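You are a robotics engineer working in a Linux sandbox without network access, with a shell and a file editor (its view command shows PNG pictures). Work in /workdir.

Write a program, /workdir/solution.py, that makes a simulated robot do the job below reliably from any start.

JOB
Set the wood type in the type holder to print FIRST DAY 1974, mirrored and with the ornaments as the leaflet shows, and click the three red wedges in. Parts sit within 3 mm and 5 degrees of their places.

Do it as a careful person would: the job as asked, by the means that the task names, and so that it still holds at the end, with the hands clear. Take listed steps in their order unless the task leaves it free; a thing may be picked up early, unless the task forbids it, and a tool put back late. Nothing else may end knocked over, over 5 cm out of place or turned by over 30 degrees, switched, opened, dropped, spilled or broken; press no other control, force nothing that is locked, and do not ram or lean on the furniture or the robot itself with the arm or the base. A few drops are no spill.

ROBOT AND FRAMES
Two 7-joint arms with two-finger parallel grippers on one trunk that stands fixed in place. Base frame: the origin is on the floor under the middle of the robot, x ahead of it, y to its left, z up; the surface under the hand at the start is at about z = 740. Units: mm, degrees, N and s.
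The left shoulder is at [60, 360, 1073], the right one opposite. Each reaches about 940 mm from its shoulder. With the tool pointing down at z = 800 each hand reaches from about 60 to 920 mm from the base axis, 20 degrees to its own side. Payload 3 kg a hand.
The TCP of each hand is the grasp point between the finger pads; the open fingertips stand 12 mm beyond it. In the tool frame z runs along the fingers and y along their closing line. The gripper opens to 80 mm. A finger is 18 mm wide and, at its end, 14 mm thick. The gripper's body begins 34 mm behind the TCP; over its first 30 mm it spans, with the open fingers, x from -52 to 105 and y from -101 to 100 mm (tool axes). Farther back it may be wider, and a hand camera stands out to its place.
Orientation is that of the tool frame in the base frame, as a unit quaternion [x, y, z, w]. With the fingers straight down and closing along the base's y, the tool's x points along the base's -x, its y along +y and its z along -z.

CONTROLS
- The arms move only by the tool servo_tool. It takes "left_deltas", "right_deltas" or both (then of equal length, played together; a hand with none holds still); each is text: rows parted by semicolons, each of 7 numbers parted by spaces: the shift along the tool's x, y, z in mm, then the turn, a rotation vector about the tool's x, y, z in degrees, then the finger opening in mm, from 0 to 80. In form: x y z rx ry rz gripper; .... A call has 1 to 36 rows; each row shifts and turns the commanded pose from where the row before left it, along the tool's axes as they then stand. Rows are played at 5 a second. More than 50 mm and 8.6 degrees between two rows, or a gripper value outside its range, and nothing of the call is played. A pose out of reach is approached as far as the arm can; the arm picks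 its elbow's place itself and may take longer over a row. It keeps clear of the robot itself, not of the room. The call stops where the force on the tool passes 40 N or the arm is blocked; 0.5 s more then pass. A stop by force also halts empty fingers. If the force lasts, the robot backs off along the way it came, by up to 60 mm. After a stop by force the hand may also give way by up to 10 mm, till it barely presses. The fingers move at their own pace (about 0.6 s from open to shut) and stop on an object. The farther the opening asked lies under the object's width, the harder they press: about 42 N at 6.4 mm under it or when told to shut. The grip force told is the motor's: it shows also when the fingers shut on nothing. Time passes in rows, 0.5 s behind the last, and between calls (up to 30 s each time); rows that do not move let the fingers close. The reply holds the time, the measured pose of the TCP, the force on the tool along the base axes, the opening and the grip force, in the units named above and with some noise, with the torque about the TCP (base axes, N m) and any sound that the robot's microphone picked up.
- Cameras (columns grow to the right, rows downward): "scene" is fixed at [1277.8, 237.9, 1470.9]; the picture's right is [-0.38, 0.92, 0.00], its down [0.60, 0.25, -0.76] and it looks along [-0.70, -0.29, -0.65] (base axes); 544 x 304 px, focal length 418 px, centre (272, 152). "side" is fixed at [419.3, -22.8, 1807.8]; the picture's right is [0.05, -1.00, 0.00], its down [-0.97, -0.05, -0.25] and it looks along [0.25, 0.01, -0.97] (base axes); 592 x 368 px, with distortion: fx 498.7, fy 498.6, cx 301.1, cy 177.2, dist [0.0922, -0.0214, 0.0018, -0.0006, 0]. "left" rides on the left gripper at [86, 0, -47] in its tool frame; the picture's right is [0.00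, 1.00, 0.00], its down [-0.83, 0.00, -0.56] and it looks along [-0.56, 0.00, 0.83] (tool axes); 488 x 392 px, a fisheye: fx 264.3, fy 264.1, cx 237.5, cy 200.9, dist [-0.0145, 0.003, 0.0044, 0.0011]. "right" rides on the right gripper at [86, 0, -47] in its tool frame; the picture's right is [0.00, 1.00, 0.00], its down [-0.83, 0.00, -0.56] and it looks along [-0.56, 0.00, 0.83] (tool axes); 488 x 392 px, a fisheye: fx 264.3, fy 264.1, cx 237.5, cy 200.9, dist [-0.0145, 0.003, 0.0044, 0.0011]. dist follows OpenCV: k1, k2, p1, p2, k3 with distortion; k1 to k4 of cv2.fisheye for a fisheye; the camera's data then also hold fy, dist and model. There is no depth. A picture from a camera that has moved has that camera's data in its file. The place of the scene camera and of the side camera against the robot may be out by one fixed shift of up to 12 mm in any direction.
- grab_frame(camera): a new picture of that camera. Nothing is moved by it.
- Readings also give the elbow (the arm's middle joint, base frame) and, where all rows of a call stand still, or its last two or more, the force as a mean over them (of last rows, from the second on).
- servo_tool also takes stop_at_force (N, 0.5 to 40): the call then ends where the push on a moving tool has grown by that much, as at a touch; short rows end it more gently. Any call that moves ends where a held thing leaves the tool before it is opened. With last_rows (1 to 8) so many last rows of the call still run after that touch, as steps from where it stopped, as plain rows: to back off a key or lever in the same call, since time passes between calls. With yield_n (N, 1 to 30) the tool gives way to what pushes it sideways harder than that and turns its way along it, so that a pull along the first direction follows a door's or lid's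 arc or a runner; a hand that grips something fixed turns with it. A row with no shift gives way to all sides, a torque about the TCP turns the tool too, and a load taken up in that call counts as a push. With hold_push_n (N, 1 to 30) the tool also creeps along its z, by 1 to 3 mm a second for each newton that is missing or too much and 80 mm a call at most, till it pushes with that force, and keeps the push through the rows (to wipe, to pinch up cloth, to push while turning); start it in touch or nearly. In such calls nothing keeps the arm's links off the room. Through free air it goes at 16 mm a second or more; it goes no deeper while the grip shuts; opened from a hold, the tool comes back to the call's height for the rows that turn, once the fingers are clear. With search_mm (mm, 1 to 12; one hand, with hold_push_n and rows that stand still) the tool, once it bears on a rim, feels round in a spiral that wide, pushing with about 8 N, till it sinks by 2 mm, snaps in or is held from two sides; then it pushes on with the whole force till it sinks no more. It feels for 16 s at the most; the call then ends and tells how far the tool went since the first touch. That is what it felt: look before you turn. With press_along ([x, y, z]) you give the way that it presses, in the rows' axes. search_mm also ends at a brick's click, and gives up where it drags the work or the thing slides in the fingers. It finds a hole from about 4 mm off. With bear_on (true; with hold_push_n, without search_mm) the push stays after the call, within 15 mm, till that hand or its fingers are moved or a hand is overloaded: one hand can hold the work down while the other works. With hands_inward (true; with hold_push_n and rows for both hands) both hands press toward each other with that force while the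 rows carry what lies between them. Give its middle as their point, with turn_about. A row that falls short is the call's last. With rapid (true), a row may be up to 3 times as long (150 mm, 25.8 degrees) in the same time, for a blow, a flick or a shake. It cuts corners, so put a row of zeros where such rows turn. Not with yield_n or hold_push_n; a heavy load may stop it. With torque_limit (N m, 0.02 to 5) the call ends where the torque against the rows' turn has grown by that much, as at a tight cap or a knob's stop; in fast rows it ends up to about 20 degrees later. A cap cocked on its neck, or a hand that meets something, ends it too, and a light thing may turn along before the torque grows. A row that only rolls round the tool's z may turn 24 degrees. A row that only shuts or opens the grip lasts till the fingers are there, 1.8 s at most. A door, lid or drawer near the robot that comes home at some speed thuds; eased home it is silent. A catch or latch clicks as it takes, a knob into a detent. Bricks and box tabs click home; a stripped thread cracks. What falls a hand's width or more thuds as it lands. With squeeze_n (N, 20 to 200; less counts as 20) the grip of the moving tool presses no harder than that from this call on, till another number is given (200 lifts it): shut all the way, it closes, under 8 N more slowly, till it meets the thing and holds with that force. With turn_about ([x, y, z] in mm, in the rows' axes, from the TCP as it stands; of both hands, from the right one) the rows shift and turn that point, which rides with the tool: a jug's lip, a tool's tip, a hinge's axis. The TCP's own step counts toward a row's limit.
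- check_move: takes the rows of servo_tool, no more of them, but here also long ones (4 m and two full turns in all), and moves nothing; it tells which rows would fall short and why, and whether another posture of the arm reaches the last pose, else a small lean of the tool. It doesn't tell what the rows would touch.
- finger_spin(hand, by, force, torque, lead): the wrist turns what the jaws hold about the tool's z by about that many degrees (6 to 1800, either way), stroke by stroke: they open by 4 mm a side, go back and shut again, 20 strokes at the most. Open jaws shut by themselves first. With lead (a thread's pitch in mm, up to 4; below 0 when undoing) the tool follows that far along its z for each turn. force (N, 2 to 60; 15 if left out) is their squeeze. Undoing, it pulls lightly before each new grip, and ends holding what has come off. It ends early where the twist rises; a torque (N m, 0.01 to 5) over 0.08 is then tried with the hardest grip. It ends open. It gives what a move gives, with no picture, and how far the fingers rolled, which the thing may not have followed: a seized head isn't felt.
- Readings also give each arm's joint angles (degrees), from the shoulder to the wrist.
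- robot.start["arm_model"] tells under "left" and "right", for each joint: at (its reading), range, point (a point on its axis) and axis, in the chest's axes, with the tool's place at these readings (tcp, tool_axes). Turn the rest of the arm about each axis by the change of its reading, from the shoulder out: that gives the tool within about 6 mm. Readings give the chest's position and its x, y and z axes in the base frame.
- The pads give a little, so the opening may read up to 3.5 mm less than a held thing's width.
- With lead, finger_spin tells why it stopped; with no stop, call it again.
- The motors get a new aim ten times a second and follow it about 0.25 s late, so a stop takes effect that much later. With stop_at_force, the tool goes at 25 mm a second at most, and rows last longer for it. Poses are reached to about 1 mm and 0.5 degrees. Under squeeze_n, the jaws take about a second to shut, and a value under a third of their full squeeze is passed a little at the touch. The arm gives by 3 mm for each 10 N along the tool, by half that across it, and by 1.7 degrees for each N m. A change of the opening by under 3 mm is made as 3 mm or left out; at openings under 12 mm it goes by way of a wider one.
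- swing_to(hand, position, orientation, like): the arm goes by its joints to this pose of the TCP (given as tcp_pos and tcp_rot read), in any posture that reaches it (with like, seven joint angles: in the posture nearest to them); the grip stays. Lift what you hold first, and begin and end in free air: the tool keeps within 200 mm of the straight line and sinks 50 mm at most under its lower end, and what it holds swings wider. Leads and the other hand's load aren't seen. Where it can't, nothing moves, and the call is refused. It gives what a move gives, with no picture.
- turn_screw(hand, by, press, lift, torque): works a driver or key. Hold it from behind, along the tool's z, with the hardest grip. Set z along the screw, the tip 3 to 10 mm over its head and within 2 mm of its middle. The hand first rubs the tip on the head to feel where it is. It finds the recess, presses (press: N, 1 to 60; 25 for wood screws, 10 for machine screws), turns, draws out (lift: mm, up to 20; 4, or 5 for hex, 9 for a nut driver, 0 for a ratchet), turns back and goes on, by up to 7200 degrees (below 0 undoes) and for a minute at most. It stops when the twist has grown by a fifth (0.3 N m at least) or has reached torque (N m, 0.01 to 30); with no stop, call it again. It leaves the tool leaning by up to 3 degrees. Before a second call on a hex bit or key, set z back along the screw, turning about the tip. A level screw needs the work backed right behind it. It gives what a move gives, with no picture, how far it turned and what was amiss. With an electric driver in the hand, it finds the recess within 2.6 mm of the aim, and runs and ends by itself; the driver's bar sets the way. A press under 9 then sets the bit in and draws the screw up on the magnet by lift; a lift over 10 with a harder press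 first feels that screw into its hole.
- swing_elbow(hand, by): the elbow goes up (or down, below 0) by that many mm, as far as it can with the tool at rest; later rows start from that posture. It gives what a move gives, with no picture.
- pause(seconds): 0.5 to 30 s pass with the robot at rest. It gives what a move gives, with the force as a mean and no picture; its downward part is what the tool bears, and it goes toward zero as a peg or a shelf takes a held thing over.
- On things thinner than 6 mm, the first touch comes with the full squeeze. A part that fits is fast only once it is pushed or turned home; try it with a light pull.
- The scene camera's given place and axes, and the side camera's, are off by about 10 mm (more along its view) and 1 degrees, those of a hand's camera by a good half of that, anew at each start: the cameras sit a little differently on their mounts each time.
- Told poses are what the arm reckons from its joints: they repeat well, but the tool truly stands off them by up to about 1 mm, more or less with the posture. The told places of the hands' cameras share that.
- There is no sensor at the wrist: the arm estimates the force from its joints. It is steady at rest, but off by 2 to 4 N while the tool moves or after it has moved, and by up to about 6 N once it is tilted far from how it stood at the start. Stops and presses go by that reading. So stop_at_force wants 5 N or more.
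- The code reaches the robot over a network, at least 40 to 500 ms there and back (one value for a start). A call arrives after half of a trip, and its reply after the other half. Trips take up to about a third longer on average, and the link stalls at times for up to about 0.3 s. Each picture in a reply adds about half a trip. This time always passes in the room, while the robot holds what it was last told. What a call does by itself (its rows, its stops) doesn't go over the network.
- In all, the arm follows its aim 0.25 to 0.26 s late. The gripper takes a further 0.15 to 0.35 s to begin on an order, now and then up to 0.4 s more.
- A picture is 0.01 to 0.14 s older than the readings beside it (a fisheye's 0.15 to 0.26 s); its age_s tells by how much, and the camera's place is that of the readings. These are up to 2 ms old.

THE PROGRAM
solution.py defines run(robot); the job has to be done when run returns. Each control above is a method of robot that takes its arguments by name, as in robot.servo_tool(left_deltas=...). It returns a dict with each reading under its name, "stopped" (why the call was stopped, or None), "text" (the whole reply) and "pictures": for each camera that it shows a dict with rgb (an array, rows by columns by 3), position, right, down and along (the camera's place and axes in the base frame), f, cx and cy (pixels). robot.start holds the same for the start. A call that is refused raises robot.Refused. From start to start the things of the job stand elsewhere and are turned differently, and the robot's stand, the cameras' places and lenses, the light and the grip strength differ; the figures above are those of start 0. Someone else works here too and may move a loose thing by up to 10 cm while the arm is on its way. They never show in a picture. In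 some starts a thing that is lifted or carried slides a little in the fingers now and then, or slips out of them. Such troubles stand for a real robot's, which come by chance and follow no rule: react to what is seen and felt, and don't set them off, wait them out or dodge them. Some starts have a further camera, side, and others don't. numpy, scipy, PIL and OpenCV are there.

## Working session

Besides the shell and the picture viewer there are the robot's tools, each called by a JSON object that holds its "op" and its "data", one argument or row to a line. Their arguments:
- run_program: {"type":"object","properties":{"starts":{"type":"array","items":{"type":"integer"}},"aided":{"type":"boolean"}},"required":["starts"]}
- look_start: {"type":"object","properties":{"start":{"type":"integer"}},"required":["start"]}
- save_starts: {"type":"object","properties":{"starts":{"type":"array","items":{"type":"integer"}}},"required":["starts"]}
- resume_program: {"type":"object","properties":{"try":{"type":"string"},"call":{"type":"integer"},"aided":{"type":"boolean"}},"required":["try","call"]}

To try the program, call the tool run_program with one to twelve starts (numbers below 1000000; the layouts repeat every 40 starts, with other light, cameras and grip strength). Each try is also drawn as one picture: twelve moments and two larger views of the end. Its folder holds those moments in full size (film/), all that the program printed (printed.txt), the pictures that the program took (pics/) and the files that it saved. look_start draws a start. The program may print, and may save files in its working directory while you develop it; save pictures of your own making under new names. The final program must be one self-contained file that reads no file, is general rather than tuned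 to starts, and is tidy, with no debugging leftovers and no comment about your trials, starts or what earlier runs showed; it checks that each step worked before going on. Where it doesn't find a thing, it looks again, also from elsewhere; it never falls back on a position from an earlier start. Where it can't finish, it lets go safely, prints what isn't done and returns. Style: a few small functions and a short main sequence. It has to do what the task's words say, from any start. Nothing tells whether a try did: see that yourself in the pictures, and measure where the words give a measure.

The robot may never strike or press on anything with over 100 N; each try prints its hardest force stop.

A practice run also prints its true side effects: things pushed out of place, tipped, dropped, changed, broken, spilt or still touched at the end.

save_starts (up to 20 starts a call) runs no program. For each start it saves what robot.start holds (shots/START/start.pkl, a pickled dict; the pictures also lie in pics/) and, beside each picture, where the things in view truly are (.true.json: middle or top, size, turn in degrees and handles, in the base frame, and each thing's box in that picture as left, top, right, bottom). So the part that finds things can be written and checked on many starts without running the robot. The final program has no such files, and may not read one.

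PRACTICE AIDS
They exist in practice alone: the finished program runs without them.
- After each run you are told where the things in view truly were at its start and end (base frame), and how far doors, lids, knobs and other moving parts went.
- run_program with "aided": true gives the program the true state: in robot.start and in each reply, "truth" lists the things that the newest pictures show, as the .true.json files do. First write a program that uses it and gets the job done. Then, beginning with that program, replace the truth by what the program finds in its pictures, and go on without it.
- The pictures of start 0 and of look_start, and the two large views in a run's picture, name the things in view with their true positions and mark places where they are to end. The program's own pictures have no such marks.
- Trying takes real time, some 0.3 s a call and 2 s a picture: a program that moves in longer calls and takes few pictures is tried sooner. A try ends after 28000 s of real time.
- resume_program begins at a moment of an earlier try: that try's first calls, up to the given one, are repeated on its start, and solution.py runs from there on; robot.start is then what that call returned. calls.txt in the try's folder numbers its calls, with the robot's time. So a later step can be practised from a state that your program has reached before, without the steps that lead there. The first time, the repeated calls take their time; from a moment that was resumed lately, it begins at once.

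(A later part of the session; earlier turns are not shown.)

```bash
cd /workdir/dev; cat parts/c_find.py parts/d_parts.py
```

```text
# ---------------------------------------------------------------- finding the leaflets and the holder


def sheet_pose(x, y, yaw):
    """A leaflet's frame: y along its foot, z up the sheet, x out of its back."""
    return upright(x, y, TABLE, yaw) @ pose(turn=(0, LEAN, 0)) @ pose((0, 0, 6))


def screened(view, points, leaflets):
    """Which of the points lie behind a leaflet in this view, or right on it."""
    hidden = np.zeros(points.shape[:-1], bool)
    for leaflet in leaflets:
        eye, ends = (apply(inverse(leaflet), at) + (13, 0, 0) for at in (view.eye, points))
        through = eye + (ends - eye) * (eye[0] / (eye[0] - ends[..., :1] + 1e-9))
        inside = (np.abs(through[..., 1]) < SHEET[0] / 2 + 4) & (np.abs(through[..., 2] - SHEET[1] / 2) < SHEET[1] / 2)
        hidden |= inside & (eye[0] * ends[..., 0] < 0)
    return hidden


def contrast(image, valid, reach):
    """The brightness against that of the surroundings, 0 where nothing is seen."""
    level, valid = np.log(np.float32(image) + 12), np.float32(valid)
    around = cv2.GaussianBlur(level * valid, (0, 0), reach) / (cv2.GaussianBlur(valid, (0, 0), reach) + 1e-6)
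    return (level - around) * valid


def mosaic(views, points, reach, leaflets=()):
    """The contrast on a plane of points, from all views together."""
    total, count = 0.0, 0.3
    for view in views:
        valid = (view.sample(view.clear, points) > 0.9) & ~screened(view, points, leaflets)
        total, count = total + contrast(view.sample(view.grey, points), valid, reach), count + valid
    return np.float32(total / count)


def best_match(image, template):
    """The highest correlation, and the row and column of the template's corner there."""
    _, score, _, (column, row) = cv2.minMaxLoc(cv2.matchTemplate(image + grain(image.shape), template, cv2.TM_CCOEFF_NORMED))
    return score, row, column


def grain(shape):
    """A fine chequer that keeps blank areas from matching anything."""
    return np.float32(np.indices(shape).sum(axis=0) % 2) * 0.1


def find_leaflet(views, pictures, xs=(650, 1100), ys=(-700, 900)):
    """The pose of the leaflet with these pictures that stands within the given bounds, or None."""
    across, up = np.arange(-SHEET[0] / 2, SHEET[0] / 2 + 1, 5), np.arange(0, SHEET[1] - 40, 5)
    drawn = np.full((len(across), len(up)), 180, np.uint8)
    for text, grey in zip(pictures, (50, 110)):
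        cv2.fillPoly(drawn, [np.int32((quad - (across[0], 0))[:, ::-1] * 16 / 5) for quad in numbers(text)], grey, shift=4)
    template = contrast(cv2.GaussianBlur(drawn, (0, 0), 0.8), drawn > 0, 8)
    line, tries = np.arange(*ys, 5), []
    for x in np.arange(*xs, 10):
        score, row, _ = best_match(mosaic(views, apply(sheet_pose(x, 0, 0), grid(0, line, up)), 8), template)
        tries.append((score, x, line[row] - across[0]))

    def mismatch(place):
        return -best_match(mosaic(views, apply(sheet_pose(*place), grid(0, across, up)), 8), template)[0]

    start = np.array([*max(tries)[1:], 0.0])
    steps = np.vstack([start, start + np.diag([6, 6, 2])])
    found = minimize(mismatch, start, method="Nelder-Mead", options=dict(initial_simplex=steps, xatol=0.3, fatol=1e-3))
    LOG.say("leaflet", found.x, found.fun)  # DEBUG
    return sheet_pose(*found.x) if found.fun < -0.5 else None


def search_holder(views, leaflets, middle=(650, 100), reach=(400, 650), filling=()):
    """The rough pose of the holder, with these parts in it, somewhere round the given middle; or None."""
    xs, ys = (np.arange(m - r, m + r, 3.0) for m, r in zip(middle, reach))
    image, tries = mosaic(views, grid(xs, ys, RIM), 7, leaflets), []
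    shapes = [(rectangle(*OUTLINE), 80)] + [(rectangle(*pocket), 35) for pocket in POCKETS]
    shapes += [(part.corners[:4], 130) for part in filling]
    for yaw in range(0, 360, 6):
        drawn = np.full((73, 73), 130, np.uint8)
        for corners, grey in shapes:
            corners = apply(upright(108, 108, 0, yaw), corners)
            cv2.fillConvexPoly(drawn, np.int32(corners[:, 1::-1] * 16 / 3), grey, shift=4)
        tries.append((*best_match(image, contrast(cv2.GaussianBlur(drawn, (0, 0), 0.8), drawn > 0, 7)), yaw))
    score, row, column, yaw = max(tries)
    LOG.say("holder search", score, xs[row + 36], ys[column + 36], yaw)  # DEBUG
    return upright(xs[row + 36], ys[column + 36], RIM, yaw) if score > 0.35 else None


@lru_cache(None)
def rim_points():
    """Points on the holder's top edges, the way along each edge, the way onto the top, and which edge a pocket."""
    rows = []
    for number, box in enumerate([OUTLINE] + POCKETS):
        corners = rectangle(*box, EDGE)
        for start, end in zip(corners, np.roll(corners, -1, axis=0)):
            along, length = unit(end - start), np.linalg.norm(end - start)
            onto = np.cross(along, (0, 0, 1 if number else -1))
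            places = np.linspace(4, length - 4, max(5, round(length / 5)))
            rows += [(start + along * place, along, onto, number > 0) for place in places]
    return [np.array(column) for column in zip(*rows)]


def uncovered(view, parts):
    """1 where the view shows neither the hand nor one of the parts."""
    usable = view.clear.copy()
    for part in parts:
        cv2.fillConvexPoly(usable, cv2.convexHull(np.int32(view.project(part.corners))), 0)
    return cv2.erode(usable, np.ones((7, 7)))


def rim_in_view(view, holder, reach, usable):
    """The rim points that can be seen, the pixels where their edges are, the edges' normals and their strengths."""
    points, along, onto, pocket = rim_points()
    pixels = view.project(apply(holder, points))
    tangents = unit(view.project(apply(holder, points + along / 10)) - pixels)
    normals = tangents[:, ::-1] * (1, -1)
    normals *= np.sign(np.sum(normals * (view.project(apply(holder, points + onto / 10)) - pixels), axis=1))[:, None]
    steps = np.arange(-reach - 2, reach + 2.01, 0.25)
    lines = np.float32(pixels[:, None] + steps[:, None] * normals[:, None])
    profiles = np.mean([cv2.remap(view.grey, lines + np.float32(k * tangents[:, None]), None, cv2.INTER_LINEAR)
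                        for k in range(-2, 3)], axis=0)
    slopes = gaussian_filter1d((profiles / (profiles.max(axis=1, keepdims=True) + 5)) ** 1.6, 2.5, axis=1, order=1)
    slopes[~pocket] = np.abs(slopes[~pocket])
    peak = slopes[:, 7:-7].argmax(axis=1) + 7
    before, top, after = (slopes[np.arange(len(peak)), peak + k] for k in (-1, 0, 1))
    offsets = steps[peak] + np.clip((before - after) / np.minimum(before - 2 * top + after, -1e-9) / 8, -0.25, 0.25)
    strength = np.clip(top / 0.03, 0, 1) * (np.abs(offsets) < reach)
    side = np.sum(unit(points - apply(inverse(holder), view.eye)) * onto, axis=1)
    edge_on = ~pocket & (side > 0) & (side < 0.15)
    seen = (cv2.remap(usable, np.float32(pixels[None]), None, cv2.INTER_LINEAR)[0] > 0.9) & ~edge_on
    return points[seen], (pixels + offsets[:, None] * normals)[seen], normals[seen], strength[seen], pocket[seen]


def fit_holder(view, guess, parts=(), reaches=(10, 8, 6, 4, 3, 2, 2), trust=0.5):
    """The holder's pose as its edges show it in this view, and the share of its edges that fit it.

    The parts hide some of the edges; trust tells how firmly the holder is taken to lie on the table.
    """
    usable, holder, share = uncovered(view, parts), guess, 0.0
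    for reach in reaches:
        points, pixels, normals, strength, pocket = rim_in_view(view, holder, reach, usable)
        if len(points) < 50:
            return guess, 0.0
        weights = strength * np.where(pocket, 1, 0.5)

        def distances(step):
            at = holder @ pose(step[:3], step[3:6])
            return np.sum((view.project(apply(at, points)) - pixels) * normals, axis=1) - step[6] * pocket

        def errors(step):
            at, scale = holder @ pose(step[:3], step[3:6]), reach / 5
            misses = distances(step) * weights
            robust = np.sign(misses) * scale * np.sqrt(np.log1p((misses / scale) ** 2))
            level = np.r_[at[2, 3] - RIM, at[2, :2] * 400] * trust * (1 if reach < 5 else 10)
            return np.r_[robust, level, step[:6] / 100, step[6] * 2]

        step = least_squares(errors, np.zeros(7), max_nfev=12).x
        share = float(np.average((np.abs(distances(step)) < 0.9) & (strength > 0.3), weights=1 + 2 * pocket))
        holder = holder @ pose(step[:3], step[3:6])
    return holder, share


def solve_mount(camera, views, holders):
    """The mount under which the holder lies still on the table in all views, that holder, and each view's miss."""
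    corners = rectangle(*OUTLINE)
    seen = [apply(inverse(view.pose) @ holder, corners) for view, holder in zip(views, holders)]

    def misses(values):
        mount, wanted = camera.mount @ pose(values[:3], values[3:6]), apply(upright(*values[6:8], RIM, values[8]), corners)
        return np.array([apply(view.told @ mount, points) - wanted for view, points in zip(views, seen)])

    first = np.r_[np.zeros(6), holders[-1][:2, 3], yaw_of(holders[-1])]
    found = least_squares(lambda values: np.r_[misses(values).ravel(), values[:3] / 20, values[3:6]], first, loss="soft_l1").x
    mount = camera.mount @ pose(found[:3], found[3:6])
    return mount, upright(*found[6:8], RIM, found[8]), np.abs(misses(found)).max(axis=(1, 2))


# ---------------------------------------------------------------- finding the parts


def slant(view, points):
    """How many degrees from straight down the view looks at the points."""
    return np.degrees(np.arccos(unit(view.eye - points)[..., 2]))


def coloured_spots(views, leaflets, known=(), level=TABLE):
    """Places on a level where all views that can tell show a small wooden or red thing that isn't known."""
    points = grid(np.arange(250, 1050, 2), np.arange(-600, 750, 2), level + 13)
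    least = np.full(points.shape[:2], np.inf, np.float32)
    disc = cv2.getStructuringElement(cv2.MORPH_ELLIPSE, (37, 37))
    for view in views:
        valid = (view.sample(view.clear, points) > 0.9) & (slant(view, points) < 62) & ~screened(view, points, leaflets)
        colour = view.sample(np.maximum(view.wood, view.red), points)
        colour -= 2 * cv2.morphologyEx(cv2.GaussianBlur(colour, (0, 0), 2), cv2.MORPH_OPEN, disc)
        colour *= valid * view.sample(uncovered(view, known), points)
        light = cv2.GaussianBlur(view.sample(view.grey, points), (0, 0), 15)
        share = cv2.GaussianBlur(colour, (0, 0), 3) / (light + 20)
        least = np.where(cv2.erode(np.uint8(valid), np.ones((7, 7))) > 0, np.minimum(least, share), least)
    least[np.isinf(least)] = 0
    peaks = (least == cv2.dilate(least, np.ones((15, 15)))) & (least > 0.05)
    return points[peaks][np.argsort(-least[peaks])]


def likely_parts(view, spot, kinds, level, fallen):
    """Parts of these kinds round the spot that look like what the view shows there, the likeliest first."""
    tries, height = [], level + BODY / 2
    for kind in kinds:
        slack = 0.75 * radius_of(kind)
        patch = Patch(view, np.r_[spot[:2], height], radius_of(kind) + slack)
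        colour, cut = patch.read(view.colour_of(kind)) * patch.read(view.clear), round(slack * patch.scale)
        yaws = range(0, 180 if kind in SAME_BOTH_WAYS and not fallen else 360, 15)
        for rest, yaw in product(rests(kind)[:None if fallen else 1], yaws):
            at = upright(*spot[:2], level, yaw) @ rest
            score, row, column = best_match(colour, patch.draw(kind, at).sum(axis=0)[cut:-cut, cut:-cut])
            rays = patch.points[tuple(patch.size // 2 + np.array([[row - cut, 0], [column - cut, 0]]))] - view.eye
            there, here = rays * (height - view.eye[2]) / rays[:, 2:]
            tries.append(Part(kind, shifted(at, there - here), -score, seated=TABLE + 5 < level < RIM - 5))
    return sorted(tries, key=lambda part: part.misfit)


def recognise(views, spot, others, level=TABLE, fallen=None):
    """The standing part that fits best at a spot, with the misfits of the kinds that come close.

    If fallen names a kind, it is the best fitting part of that kind instead, however it rests.
    """
    near = grid(spot[0] + np.arange(-6, 7, 3), spot[1] + np.arange(-6, 7, 3), level + BODY / 2)
    red = views[0].sample(views[0].red, near).mean() > views[0].sample(views[0].wood, near).mean()
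    kinds, chosen = [fallen] if fallen else [kind for kind in KINDS if (kind == "wedge") == red], []
    for view in views[:None if fallen else 1]:
        wanted = len(chosen) + (4 if fallen else 5)
        for part in likely_parts(view, spot, kinds, level, fallen):
            if len(chosen) < wanted and not any(alike(part, other, 40) for other in chosen):
                chosen.append(part)
    fits = sorted((fit_part(views, part, others) for part in chosen), key=lambda part: part.misfit)
    fits[0].rivals = {part.kind: part.misfit for part in fits[::-1]}
    return fits[0]


def alike(part, other, degrees):
    """Whether two parts are of one kind and turned alike."""
    turns = [angle_between(other.pose, at) for at in same_looking(part.kind, part.pose)]
    return part.kind == other.kind and min(turns) < degrees


def same_looking(kind, at):
    return [at, at @ upright(0, 0, 0, 180)] if kind in SAME_BOTH_WAYS else [at]


def best_views(views, spot, leaflets, number=2):
    """The views that show a spot largest."""
    round_it = np.add(spot, rectangle(0, 0, 24, 24))
    good = [view for view in views if view.shows(round_it) and not screened(view, round_it, leaflets).any()]
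    return sorted(good, key=lambda view: np.linalg.norm(view.eye - spot) ** 2 / (view.eye[2] - spot[2]))[:number]
```

```bash
cd /workdir/dev; cat parts/e_hand.py parts/f_scene.py
```

```text
# ---------------------------------------------------------------- the hands

DOWN = pose(turn=(0, 180, 0))
TIP = 12.0
TRAVEL = TABLE + 70
SQUEEZE = 25


class Setback(Exception):
    """A step has not worked, and has to be planned anew."""


class GiveUp(Exception):
    """The job can't be finished."""


def pointing(position, heading=0.0, pitch=0.0, roll=0.0):
    """A tool pose with the fingers down, or pitched forward and rolled leftward, and the camera behind them."""
    return upright(*position, heading) @ pose(turn=(roll, 0, 0)) @ pose(turn=(0, -pitch, 0)) @ DOWN


def at_height(tool, z):
    return shifted(tool, (0, 0, z - tool[2, 3]))


def above(tool):
    """The pose drawn back along the fingers to the height at which the hand travels."""
    return tool @ pose((0, 0, min(TRAVEL - tool[2, 3], 80) / min(tool[2, 2], -0.5))) if tool[2, 3] < TRAVEL else tool


def hand_boxes(opening):
    """Middles and half sizes of the boxes that fingers, body, camera and wrist fill, in the tool's frame."""
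    tips, knuckles = opening / 2 + 14, opening / 2 + 27
    boxes = [((-9, -tips, -10), (9, tips, TIP)), ((-11, -knuckles, -34), (11, knuckles, -8)),
             ((-33, -101, -100), (33, 101, -34)), ((-52, -22, -100), (105, 22, -33)), ((-65, -65, -330), (65, 65, -100))]
    low, high = np.array(boxes, float).transpose(1, 0, 2)
    return (low + high) / 2, (high - low) / 2


def lowest(tool, opening):
    """The height of the hand's lowest corner."""
    middles, halves = hand_boxes(opening)
    return float((apply(tool, middles)[:, 2] - halves @ np.abs(tool[2, :3])).min())


def clearance(tool, opening, obstacles):
    """How far the hand is from the table and from the nearest obstacle point; below 0 where they overlap."""
    middles, halves = hand_boxes(opening)
    points = (obstacles - tool[:3, 3]) @ tool[:3, :3]
    points = points[(np.abs(points[:, :2]) < 125).all(axis=1)]
    gaps = np.abs(points[:, None] - middles) - halves
    distances = np.linalg.norm(np.maximum(gaps, 0), axis=2) + np.minimum(gaps.max(axis=2), 0)
    return min(distances.min(initial=100), lowest(tool, opening) - TABLE)


class Hand:
    """One arm with its gripper and its camera."""

    def __init__(self, robot, name):
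        self.robot, self.name, self.reading = robot, name, robot.start
        self.side = 1 if name == "left" else -1
        self.shoulder = np.array([60, 360 * self.side, 1073])
        self.park = pointing((350, 500 * self.side, 980))
        self.opening, self.held, self.misses, self.clicks = 80.0, None, 0, 0
        self.mount = self.balance = None

    @property
    def tool(self):
        tool = pose(self.reading[f"{self.name}_tcp_pos"])
        tool[:3, :3] = Rotation.from_quat(self.reading[f"{self.name}_tcp_rot"]).as_matrix()
        return tool

    @property
    def width(self):
        return self.reading[f"{self.name}_grip_width"]

    def look(self):
        picture = self.robot.grab_frame(camera=self.name)["pictures"][self.name]
        view = View(picture, self, self.tool, self.width)
        LOG.view(view)  # DEBUG
        return view

    def wrist_middle(self, tool):
        """The heading that the tool has at this place with the wrist in the middle of its range."""
        return np.degrees(np.arctan2(*(tool[:3, 3] - self.shoulder)[1::-1])) - 45 * self.side

    def heading(self, tool):
        middle = self.wrist_middle(tool)
        return middle + wrapped(np.degrees(np.arctan2(-tool[0, 1], tool[1, 1])) - middle)

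    def leeway(self, tool):
        """How much stretch or turn of the wrist is left at this pose; below 0 it is out of reach."""
        along = tool[:3, 2]
        back = self.shoulder - (tool[:3, 3] - 207 * along)
        stretch = np.linalg.norm(back - 88 * unit(back - along * (back @ along)))
        return min(713 - stretch, 156 - abs(self.heading(tool) - self.wrist_middle(tool)), tool[1, 3] * self.side + 290)

    def line(self, start, end, step=45.0):
        """Poses from start to end, a row apart, that turn the way the wrist can."""
        first, last = (np.r_[at[:3, 3], self.heading(at), turn_of(upright(0, 0, 0, -self.heading(at)) @ at @ DOWN)]
                       for at in (start, end))
        count = int(max(np.linalg.norm((last - first)[:3]) / step, np.linalg.norm((last - first)[3:]) / 8)) + 1
        return [upright(*at[:4]) @ pose(turn=at[4:]) @ DOWN for at in np.linspace(first, last, count + 1)[1:]]

    def rows(self, poses):
        steps = [inverse(a) @ b for a, b in zip(poses, poses[1:])]
        return [" ".join(f"{value:.3f}" for value in (*step[:3, 3], *turn_of(step), self.opening)) for step in steps]

    def can_follow(self, poses):
        rows = self.rows([self.tool, *poses[::-1][::len(poses) // 36 + 1][::-1]])
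        try:
            verdict = self.robot.check_move(**{f"{self.name}_deltas": "; ".join(rows)})["text"]
            LOG.say("check", len(rows), verdict) if "short" in verdict else None  # DEBUG
            return "short" not in verdict
        except self.robot.Refused:
            return False

    def play(self, poses, rest=1, **options):
        """Moves through the poses; gives why it was stopped, or None."""
        rows = self.rows([self.tool, *poses] + [poses[-1]] * rest)
        for first in range(0, len(rows), 36):
            deltas = {f"{self.name}_deltas": "; ".join(rows[first:first + 36])}
            try:
                self.reading = self.robot.servo_tool(**deltas, squeeze_n=SQUEEZE, **options)
            except self.robot.Refused as refusal:
                raise Setback(f"a move was refused: {refusal}") from refusal
            LOG.move(self, poses[-1], options)  # DEBUG
            self.clicks += "snap" in self.reading["text"] or "click" in self.reading["text"]
            if self.held and self.width < 5:
                raise Setback(f"the {self.held.kind} has slipped out of the fingers")
            if self.reading["stopped"]:
                return self.reading["stopped"]
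        return None

    def move(self, target, step=45.0, **options):
        return self.play(self.line(self.tool, target, step), **options)

    def shift(self, vector, step=45.0, **options):
        return self.move(shifted(self.tool, vector), step, **options)

    def off(self, target):
        """How far the tool is from a pose, with a degree counted as half a mm."""
        miss = inverse(target) @ self.tool
        return max(np.linalg.norm(miss[:3, 3]), np.linalg.norm(turn_of(miss)) / 2)

    def settle(self, target, across=0.4, along=0.7):
        """Comes to the target again and again from one side, which cancels the joints' sticking."""
        for _ in range(6):
            miss = np.abs(apply(inverse(target), self.tool[:3, 3]))
            if miss[1] < across and max(miss[0], miss[2]) < along:
                return
            aside = shifted(target, (3, 3, 3))
            self.play([*self.line(self.tool, aside), aside, target], rest=2)

    def lower(self, z, step, force):
        """Goes straight down to this height; tells whether it got there without touching anything."""
        return not self.move(at_height(self.tool, z), step, stop_at_force=force)

    def set_fingers(self, opening):
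        self.opening = min(opening, 80.0)
        self.play([self.tool], rest=2)


# ---------------------------------------------------------------- what is where


def box_points(at, low, high, spacing):
    """Points that fill a box."""
    axes = [np.linspace(a, b, int((b - a) / spacing) + 2) if b > a else a for a, b in zip(low, high)]
    return apply(at, grid(*axes).reshape(-1, 3))


@lru_cache(None)
def holder_points():
    """Points on the holder's top, on its pockets' rims and on their floors."""
    points = box_points(np.eye(4), (-88, -56, 0), (88, 56, 0), 7)
    for pocket in POCKETS:
        points[(np.abs(points[:, :2] - pocket[:2]) < np.array(pocket[2:]) / 2).all(axis=1), 2] = FLOOR - RIM
    return np.vstack([points, rim_points()[0] * (1, 1, 0)])


def leaflet_points(leaflet, with_kit):
    """Points on a leaflet and the sides of its stand, and on the room that a kit takes up before it."""
    half, foot = SHEET[0] / 2, upright(*leaflet[:2, 3], TABLE, yaw_of(leaflet))
    points = [box_points(leaflet, (0, -half, -6), (0, half, SHEET[1]), 8)]
    for side in (-140, 140):
        behind = box_points(foot, (0, side, 0), (170, side, 250), 15)
        points.append(behind[apply(inverse(leaflet), behind)[:, 0] > 0])
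    if with_kit:
        points += [box_points(foot, (-238, -220, 50), (0, 0, 50), 12), box_points(foot, (-150, -196, 78), (-120, 0, 78), 12)]
    return np.vstack(points)


class Scene:
    """All that is known about the table: leaflets, holder, loose parts, and the parts set into the holder."""

    def __init__(self, robot):
        self.hands = [Hand(robot, "left"), Hand(robot, "right")]
        self.leaflets, self.fixtures = [], np.zeros((0, 3))
        self.holder, self.area = None, None
        self.loose, self.set, self.lost = [], [], None

    @property
    def seated(self):
        return [Part(part.kind, self.holder @ part.pose, seated=True) for part in self.set]

    @property
    def known(self):
        return self.loose + self.seated

    def over_holder(self, spot, margin=0.0):
        return bool(np.all(np.abs(apply(inverse(self.holder), spot)[:2]) < np.array(OUTLINE[2:]) / 2 + margin))

    def obstacles(self, without=None):
        points = [self.fixtures, apply(self.holder, holder_points())]
        for part in self.known:
            if part is not without:
                width, depth = KINDS[part.kind][:2]
                points.append(box_points(part.pose, (-width / 2, -depth / 2, 0), (width / 2, depth / 2, FACE), 8))
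        return np.vstack(points)


def route(scene, hand, start, end):
    """Poses that lead above the parts and round the leaflets from start to end, or None."""
    start_up, end_up = (at_height(at, max(at[2, 3], TRAVEL)) for at in (start, end))
    room = min(6.0, *(clearance(at, hand.opening, scene.fixtures) - 1 for at in (start, start_up, end_up, end)))
    leeway = min(0.0, *(hand.leeway(at) - 2 for at in (start, start_up, end_up, end)))
    exits = [(0, 0, 0), (-60, 0, 0), (-130, 0, 0), (-110, 70, 0), (-110, -70, 0), (-220, 0, 40)]
    for out, into in sorted(product(exits, exits), key=lambda pair: np.abs(pair).sum()):
        corners = [start, start_up, shifted(start_up, out), shifted(end_up, into), end_up, end]
        legs = [(a, b) for a, b in zip(corners, corners[1:]) if not np.allclose(a, b)]
        if all(at[0, 3] > 330 and hand.leeway(at) >= leeway and clearance(at, hand.opening, scene.fixtures) >= room
               for a, b in legs for at in hand.line(a, b, 15)):
            return [at for a, b in legs for at in hand.line(a, b, 30 if hand.held else 45)] or [end]
    return None


def park(scene, hands):
    for hand in hands:
        if hand.off(hand.park) > 30:
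            hand.play(route(scene, hand, hand.tool, hand.park) or hand.line(hand.tool, hand.park))


def make_way(scene, hand):
    park(scene, [other for other in scene.hands if other is not hand])


def travel(scene, hand, target):
    """Takes the hand to the target, with the other one out of the way."""
    poses = route(scene, hand, hand.tool, target)
    if poses is None:
        raise Setback("there is no free way")
    make_way(scene, hand)
    stopped = hand.play(poses, rest=2)
    if stopped or hand.off(target) > 6:
        raise Setback(stopped or "the arm falls short")


def locate_leaflets(scene, views):
    """Finds the job's leaflet, and that of the neighbouring kit if one stands to its left."""
    own = find_leaflet(views, LEAFLETS[0])
    if own is not None:
        x, y = own[:2, 3]
        other = find_leaflet(views, LEAFLETS[1], (x - 50, x + 60), (y + 200, y + 1200))
        scene.leaflets = [own] if other is None else [own, other]
        scene.fixtures = np.vstack([leaflet_points(leaflet, leaflet is other) for leaflet in scene.leaflets])


def possible(scene, hand, tool):
    return hand.leeway(tool) > 0 and clearance(tool, 80, scene.fixtures) > 20


def look_from(scene, hand, targets):
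    """Views from those of the targets that the hand can get to."""
    views = []
    for target in targets:
        while hand.leeway(target) < 15 and apart(target[:3, 3], hand.shoulder) > 650:
            target = shifted(target, 10 * unit((hand.shoulder - target[:3, 3]) * (1, 1, 0)))
        if possible(scene, hand, target):
            travel(scene, hand, target)
            views.append(hand.look())
    return views


def survey(scene, offset=0):
    """Views of the whole table from both hands."""
    views = []
    for hand, lanes in zip(scene.hands, ((450, 290, 130), (-310, -140, 30))):
        places = [(x + offset, y - offset, 910) for n, y in enumerate(lanes) for x in (470, 615, 760)[::(-1) ** n]]
        hand.opening = 80.0
        views += look_from(scene, hand, [pointing(place) for place in places])
    return views


def locate_holder(scene, view, added=()):
    """Measures the holder in this view, where it was or where it has been moved to; tells whether it was seen."""
    def fit(guess, *reaches):
        parts = [Part(part.kind, guess @ part.pose) for part in filling]
        return fit_holder(view, guess, parts + [carried(view.camera)] if view.camera.held else parts, *reaches)

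    filling = [*scene.set, *added]
    holder, share = fit(scene.holder, (5, 4, 3, 2, 2))
    if share < 0.7:
        rough = search_holder([view], scene.leaflets, scene.holder[:2, 3], (240, 240), filling)
        holder, share = (holder, share) if rough is None else fit(rough)
    LOG.holder(scene, holder, share)  # DEBUG
    if share >= 0.7:
        scene.holder = holder
    return share >= 0.7


def measure_holder(scene, hand, tool, added=()):
    """Measures the holder from just past a pose in which the tool is to work there; gives that view."""
    close = [at_height(tool @ pose((-ahead, 0, 0)), TRAVEL + up) for ahead, up in ((46, 0), (23, 30), (0, 70))]
    close = [at for at in close if hand.leeway(at) > 0 and clearance(at, hand.opening, scene.fixtures) > 4]
    wide = [shifted(holder_lookout(scene, hand, turn, 0), (0, 0, 60)) for turn in (0, 60, -60, 30)]
    for target in close[:1] + [at for at in wide if possible(scene, hand, at)]:
        travel(scene, hand, target)
        if locate_holder(scene, view := hand.look(), added):
            return view
    raise Setback("the holder can't be seen")


def carried(hand):
    return Part(hand.held.kind, hand.tool @ hand.held.pose)


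def withdrawn(scene, hand, target):
    """The target, drawn back toward the shoulder as far as reach and room ask."""
    for _ in range(40):
        if hand.leeway(target) < 15 or not possible(scene, hand, target):
            target = shifted(target, 10 * unit((hand.shoulder - target[:3, 3]) * (1, 1, 0)))
    return target


def holder_lookout(scene, hand, turn, aside):
    """A pose from which the hand sees the whole holder, turned and set aside as asked."""
    heading = np.degrees(np.arctan2(*(scene.holder[:3, 3] - hand.shoulder)[1::-1])) + turn
    return withdrawn(scene, hand, pointing(apply(upright(*scene.holder[:3, 3], heading), (-25, aside, 125)), heading))


def calibrate(scene, hand):
    """Finds how the camera really sits on the hand, from views of the holder from several sides."""
    views, holders = [], []
    for turn, aside in [(-85, 0), (-40, 55), (0, -55), (40, 55), (85, 0), (60, -40), (0, 40), (-60, -40)] * 2:
        for view in look_from(scene, hand, [holder_lookout(scene, hand, turn, aside)]):
            rough = search_holder([view], scene.leaflets, scene.holder[:2, 3], (240, 240))
            holder, share = (None, 0) if rough is None else fit_holder(view, rough, trust=0.01)
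            if share > 0.8 and view.shows(apply(holder, rectangle(0, 0, 150, 90))):
                views, holders, scene.holder = views + [view], holders + [holder], rough
        while len(views) >= 5:
            mount, holder, misses = solve_mount(hand, views, holders)
            LOG.say("mount", hand.name, (inverse(hand.mount) @ mount)[:3, 3], turn_of(inverse(hand.mount) @ mount), misses)  # DEBUG
            if misses.max() < 2.5:
                hand.mount, scene.holder = mount, holder
                return
            views, holders = views[1:], holders[1:]
    raise Setback("the holder can't be measured")


def note(scene, part, sure=False):
    """Adds a part to the loose ones if it fits well and isn't among them yet; tells whether it did."""
    LOG.part("note", part)  # DEBUG
    part.sure = sure
    new = part.misfit < GOOD_FIT and all(np.linalg.norm(part.middle - other.middle) > 9 for other in scene.known)
    scene.loose += [part] * new
    return new


def note_new_parts(scene, views):
    """Adds the parts that stand on the table in these views and that aren't known yet."""
    def unknown(spot):
        near = any(apart(spot, part.middle) < radius_of(part.kind) for part in scene.loose)
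        return not near and not scene.over_holder(spot, 10)

    spots = coloured_spots(views, scene.leaflets)
    for spot in spots:
        sources = best_views(views, spot, scene.leaflets)
        if unknown(spot) and sources:
            others = [Part("R", upright(*at[:2], TABLE, 0)) for at in spots if apart(at, spot) > 30 and unknown(at)]
            note(scene, recognise(sources, spot, others + scene.known))


def views_round(scene, spot, height, number):
    """Views of a spot from several sides, with the hand that gets nearest to it."""
    hand, views = min(scene.hands, key=lambda hand: apart(hand.shoulder, spot)), []
    hand.opening, bearing = 80.0, np.degrees(np.arctan2(*(spot - hand.shoulder)[1::-1]))
    for turn in (0, -100 * hand.side, 80 * hand.side, 180, -50 * hand.side, 40 * hand.side):
        target = pointing(apply(upright(*spot[:2], TABLE, bearing + turn), (86 - height / 1.6, 0, height)), bearing + turn)
        near = withdrawn(scene, hand, target)
        if len(views) < number and (apart(near[:3, 3], target[:3, 3]) < 110 or not views):
            views += look_from(scene, hand, [near])
    return views


def examine(scene, spot, kind):
    """Looks at a spot from close by, and notes the part that stands there, or else a fallen one of this kind."""
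    scene.loose = [part for part in scene.loose if apart(part.middle, spot) > 12]
    views = best_views(views_round(scene, spot, 90, 3), spot, scene.leaflets, 3)
    levels = [FLOOR, RIM, FLOOR + FACE] * scene.over_holder(spot, 8) + [TABLE] * (not scene.over_holder(spot, -8))
    if views:
        fits = [recognise(views, spot, scene.known, level, kind) for level in levels]
        best = min(fits + [recognise(views, spot, scene.known)] * (TABLE in levels), key=lambda part: part.misfit)
        leaning = fit_part(views, best, scene.known, FREE, rounds=9)
        LOG.part("examined", best), LOG.part("leaning", leaning)  # DEBUG
        note(scene, leaning if leaning.misfit < 0.75 * best.misfit else best, sure=True)


def strays(scene, views):
    """The spots where these views show a part that isn't known."""
    return [spot for level in (TABLE, RIM) for spot in coloured_spots(views, scene.leaflets, scene.known, level)
            if scene.over_holder(spot) == (level == RIM)]


def suspects(scene, kind):
    """Spots where a missing part may be, the likeliest first; looks over the table again as they run out."""
    if scene.lost is not None:
        near, scene.lost = scene.lost, None
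        views = views_round(scene, near, 170, 2)
        if apart(near, scene.holder[:3, 3]) < 200:
            any(locate_holder(scene, view) for view in views)
        spots = [spot for view in views for spot in strays(scene, [view])]
        spots = [spot for spot in spots + [near] * scene.over_holder(near) if apart(spot, near) < 220]
        yield from sorted(spots, key=lambda spot: apart(spot, near) or 60)[:5]
    for offset in (None, 40, -40, 0):
        if offset is not None:
            scene.loose = []
            note_new_parts(scene, views := survey(scene, offset))
            yield from strays(scene, views)[:6]
        doubtful = [part for part in scene.loose if not part.sure]
        doubtful.sort(key=lambda part: part.rivals.get(kind, 0.35) - 2 * part.misfit)
        yield from [part.middle for part in doubtful[:2 if offset is None else 5]]


def find(scene, kind):
    """The loose part of this kind to use next; first searches till there are as many as the open places ask for."""
    def found():
        return [part for part in scene.loose if part.kind == kind]

    spots, needed = suspects(scene, kind), sum(place.kind == kind for place in places()[len(scene.set):])
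    while len(found()) < needed:
        spot = next(spots, None)
        if spot is None:
            raise GiveUp(f"a {kind} can't be found")
        if len(found()) < needed and not any(part.sure and apart(part.middle, spot) < 15 for part in scene.loose):
            examine(scene, spot, kind)
    scene.lost = None
    return min(found(), key=lambda part: (not scene.over_holder(part.middle), not part.sure, part.misfit))


def look_round(scene):
    """Finds the leaflets, the holder and the parts, and calibrates the cameras on the way."""
    overview = []
    for hand, y in zip(scene.hands, (380, -100)):
        overview += look_from(scene, hand, [pointing((450, y, 1000), pitch=25)])
    locate_leaflets(scene, overview)
    for offset in (0, 40, -40):
        views = survey(scene, offset)
        scene.holder = search_holder(views, scene.leaflets)
        if scene.holder is not None:
            break
    else:
        raise Setback("the holder can't be found")
    for hand in scene.hands[::-1]:
        calibrate(scene, hand)
    locate_leaflets(scene, overview + views[2::3])
    note_new_parts(scene, views)
    scene.area = cv2.convexHull(np.float32([part.middle[:2] for part in scene.loose] + [scene.holder[:2, 3]]))
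    return True
```

```bash
cd /workdir/dev; cat parts/g_plan.py
```

```text
# ---------------------------------------------------------------- planning

OVER_TYPE = FLOOR + BODY + 1.0 - RIM


def places():
    """Kind and pose in the holder's frame of all the type, in the leaflet's order, and of the three wedges."""
    result = []
    for (x, y, length, _), line in zip(POCKETS, LINES):
        kinds = line if line == ["waves"] else line + ["wedge"]
        widths = np.array([KINDS[kind][0] for kind in kinds])
        widths += (length - widths.sum()) / len(kinds)
        middles = x + length / 2 - np.cumsum(widths) + widths / 2
        result += [Part(kind, pose((middle, y, FLOOR - RIM))) for kind, middle in zip(kinds, middles)]
    return sorted(result, key=lambda place: place.kind == "wedge")


def reach_along(part, direction):
    """How far a part's body reaches from its middle in this direction."""
    return float(np.abs(direction @ part.pose[:3, :3]) @ (*KINDS[part.kind][:2], BODY)) / 2


@dataclass(frozen=True)
class Grip:
    """A way to hold a part: how the tool is turned, and where the fingertips are against the middle of its top."""
    heading: float
    pitch: float = 0.0
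    roll: float = 0.0
    depth: float = 4.9
    ahead: float = 0.0
    aside: float = 0.0

    def tool(self, part):
        level = part.pose[:3, np.abs(part.pose[2, :3]).argmin() if not part.stands else 0]
        heading = np.degrees(np.arctan2(level[1], level[0])) + self.heading
        tips = (self.ahead, self.aside, reach_along(part, np.array([0, 0, 1])) - self.depth)
        return pointing(apply(upright(*part.middle, heading), tips), heading, self.pitch, self.roll) @ pose((0, 0, -TIP))

    def hold(self, part):
        """The tool's pose in the part's frame once the fingers have shut."""
        return inverse(part.pose) @ self.tool(part) @ pose((0, -self.aside, 0))

    def opening(self, part):
        return min(opening_for(part.kind, self.hold(part)) + 2 * abs(self.aside), 80.0)

    @property
    def awkwardness(self):
        askew = abs(wrapped(self.heading, 90)) / 5 + abs(self.roll) / 3 * (1 + abs(self.aside) / 8)
        return askew + abs(self.pitch) / 8 + abs(self.aside) / 5 + abs(self.ahead) / 5


SETTING_GRIPS = [Grip(heading, pitch) for heading, pitch in product((0, 180), (0, 8, -8))]
SQUARE_GRIPS = [Grip(heading, pitch, 0, depth, ahead) for heading, (pitch, ahead), depth in product(
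    (0, 90, 180, 270), [(0, 0), (10, 0), (-10, 0), (-20, 0), (23, -5), (18, -5), (-45, 5), (-39, 5)], (7.5, 5, 2.5))]


def opening_for(kind, hold):
    """The opening that frees a part that is held like this."""
    return min(2 * reach_along(Part(kind, np.eye(4)), hold[:3, 1]) + 9, 80.0)


def margins(hand, tool, opening, obstacles):
    """The arm's leeway at a pose, and the hand's clearance there and on the way down to it."""
    high = above(tool)
    leeway = min(hand.leeway(tool), hand.leeway(high))
    if leeway < -60:
        return leeway, 0.0
    return leeway, min(clearance(at, opening, obstacles) for at in (tool, (tool + high) / 2, high))


def strain(hand, tool, opening, obstacles):
    """A cost that grows as a pose gets tight; infinite where it can't be had."""
    leeway, room = margins(hand, tool, opening, obstacles)
    return np.inf if room < 1.5 or leeway < 0 else 10 / room + 20 / (leeway + 6)


def round_about(obstacles, spot):
    return obstacles[np.linalg.norm(obstacles - spot, axis=1) < 300]


def release_pose(scene, seat, opening):
    """The tool's pose above a part's seat where the fingers stay clear of the type round it."""
    return shifted(seat, (0, 0, max(scene.holder[2, 3] + OVER_TYPE - lowest(seat, opening), 0.5)))


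def best_seat(scene, hand, place, hold):
    """The cost of setting a part, held like this, into its place, and the tool's pose with the part seated."""
    opening = opening_for(place.kind, hold)
    tools = [scene.holder @ seat @ hold for seat in same_looking(place.kind, place.pose)]
    costs = [(strain(hand, release_pose(scene, tool, opening), opening, scene.fixtures), tool) for tool in tools]
    return min(costs, key=lambda cost: cost[0])


def settings(scene, place):
    """Cost, hand and grip of each way to set a part into this place."""
    options = [(best_seat(scene, hand, place, grip.hold(place))[0] + 3 * grip.awkwardness, hand, grip)
               for hand, grip in product(scene.hands, SETTING_GRIPS)]
    return [option for option in options if option[0] < np.inf]


def takings(options, part, obstacles):
    """Those of the options with which the part can be taken up, with that cost added, the easiest first."""
    costs = [(cost + strain(hand, grip.tool(part), grip.opening(part), obstacles), hand, grip)
             for cost, hand, grip in options if cost < np.inf]
    return sorted((option for option in costs if option[0] < np.inf), key=lambda option: option[0])


def landing(kind, hold):
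    """The most upright pose on the table that the hand can give a part that it holds like this, with its cost."""
    opening = opening_for(kind, hold)
    for rest, lean in product(rests(kind), (0, 4, -4, 8, -8, 11, -11, 14, -14, 17, -17, 20, -20, 23, -23)):
        at = on_level(kind, pose(turn=lean * (rest @ hold)[:3, 1]) @ rest, TABLE)
        if lowest(at @ hold, opening) > TABLE + 2 and (at @ hold)[2, 2] < -0.5:
            return (tilt_of(rest) + 2 * abs(lean)) / 3, at
    return np.inf, None


def odd_grip(hand, part, obstacles, heading):
    """The least awkward grip round this heading with which the hand gets at a part in a tight place."""
    def cost(values):
        grip = Grip(*values)
        leeway, room = margins(hand, grip.tool(part), grip.opening(part), obstacles)
        return grip.awkwardness + max(10 - leeway, 0) + 3 * max(6 - room, 0) + 20 * max(2 - leeway, 2.5 - room, 0)

    aside = max(35 - reach_along(part, unit(part.pose[:3, 0] + part.pose[:3, 1])), 1)
    bounds = [(heading - 45, heading + 45), (-52, 28), (-25, 25), (4.5, 9), (-7, 7), (-aside, aside)]
    return Grip(*differential_evolution(cost, bounds, maxiter=45, popsize=8, seed=heading, polish=False).x.tolist())


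def ways_to_take(scene, part, place):
    """Hands and grips for a part, the best first: those that can set it, then those that can only fetch it."""
    near = round_about(scene.obstacles(without=part), part.middle)
    if part.stands:
        yield from takings(settings(scene, place), part, near)
    costs = {grip: landing(part.kind, grip.hold(part))[0] + grip.awkwardness + 20 / grip.depth ** 2
             for grip in SQUARE_GRIPS if grip.depth > 4 or not part.stands}
    yield from takings([(costs[grip], hand, grip) for hand, grip in product(scene.hands, costs)], part, near)[:12]
    hands = [hand for hand in scene.hands if apart(hand.shoulder, part.middle) < 980]
    for headings in ((0, 90, 180, 270), (45, 135, 225, 315)):
        grips = [(hand, odd_grip(hand, part, near, heading)) for hand, heading in product(hands, headings)]
        yield from takings([(grip.awkwardness, hand, grip) for hand, grip in grips], part, near)


def free_spots(scene, obstacles):
    """Places among the parts with plenty of room, the handiest for both hands first."""
    spots = [spot for spot in grid(np.arange(400, 800, 20), np.arange(-300, 400, 20), 0).reshape(-1, 3)
             if cv2.pointPolygonTest(scene.area, (spot[0], spot[1]), True) > -40]
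    room = KDTree(obstacles[:, :2]).query(np.array(spots)[:, :2])[0]
    costs = [apart(spot, (560, scene.holder[1, 3] / 2)) - 6 * min(free, 70) for spot, free in zip(spots, room)]
    return [spots[n] for n in np.argsort(costs) if room[n] > 35]


def stopovers(scene, hand, place):
    """Poses on the table for the held part, from which it can be taken on toward its place."""
    hold, obstacles = inverse(hand.held.pose), scene.obstacles()
    rest, options = landing(place.kind, hold)[1], settings(scene, place)
    for spot in free_spots(scene, obstacles)[:180:3] if rest is not None else []:
        near, tries = round_about(obstacles, (*spot[:2], TABLE)), []
        for yaw in range(0, 360, 20):
            at = upright(*spot, yaw) @ rest
            cost = strain(hand, at @ hold, opening_for(place.kind, hold), near)
            if cost < np.inf and tilt_of(at) < 45:
                onward = takings(options, Part(place.kind, upright(*at[:2, 3], TABLE, yaw_of(at))), near)
                cost += onward[0][0] if onward else np.inf
            tries += [(cost, yaw)] * bool(cost < np.inf)
        yield from [upright(*spot, yaw) @ rest for _, yaw in sorted(tries)[:2]]
```

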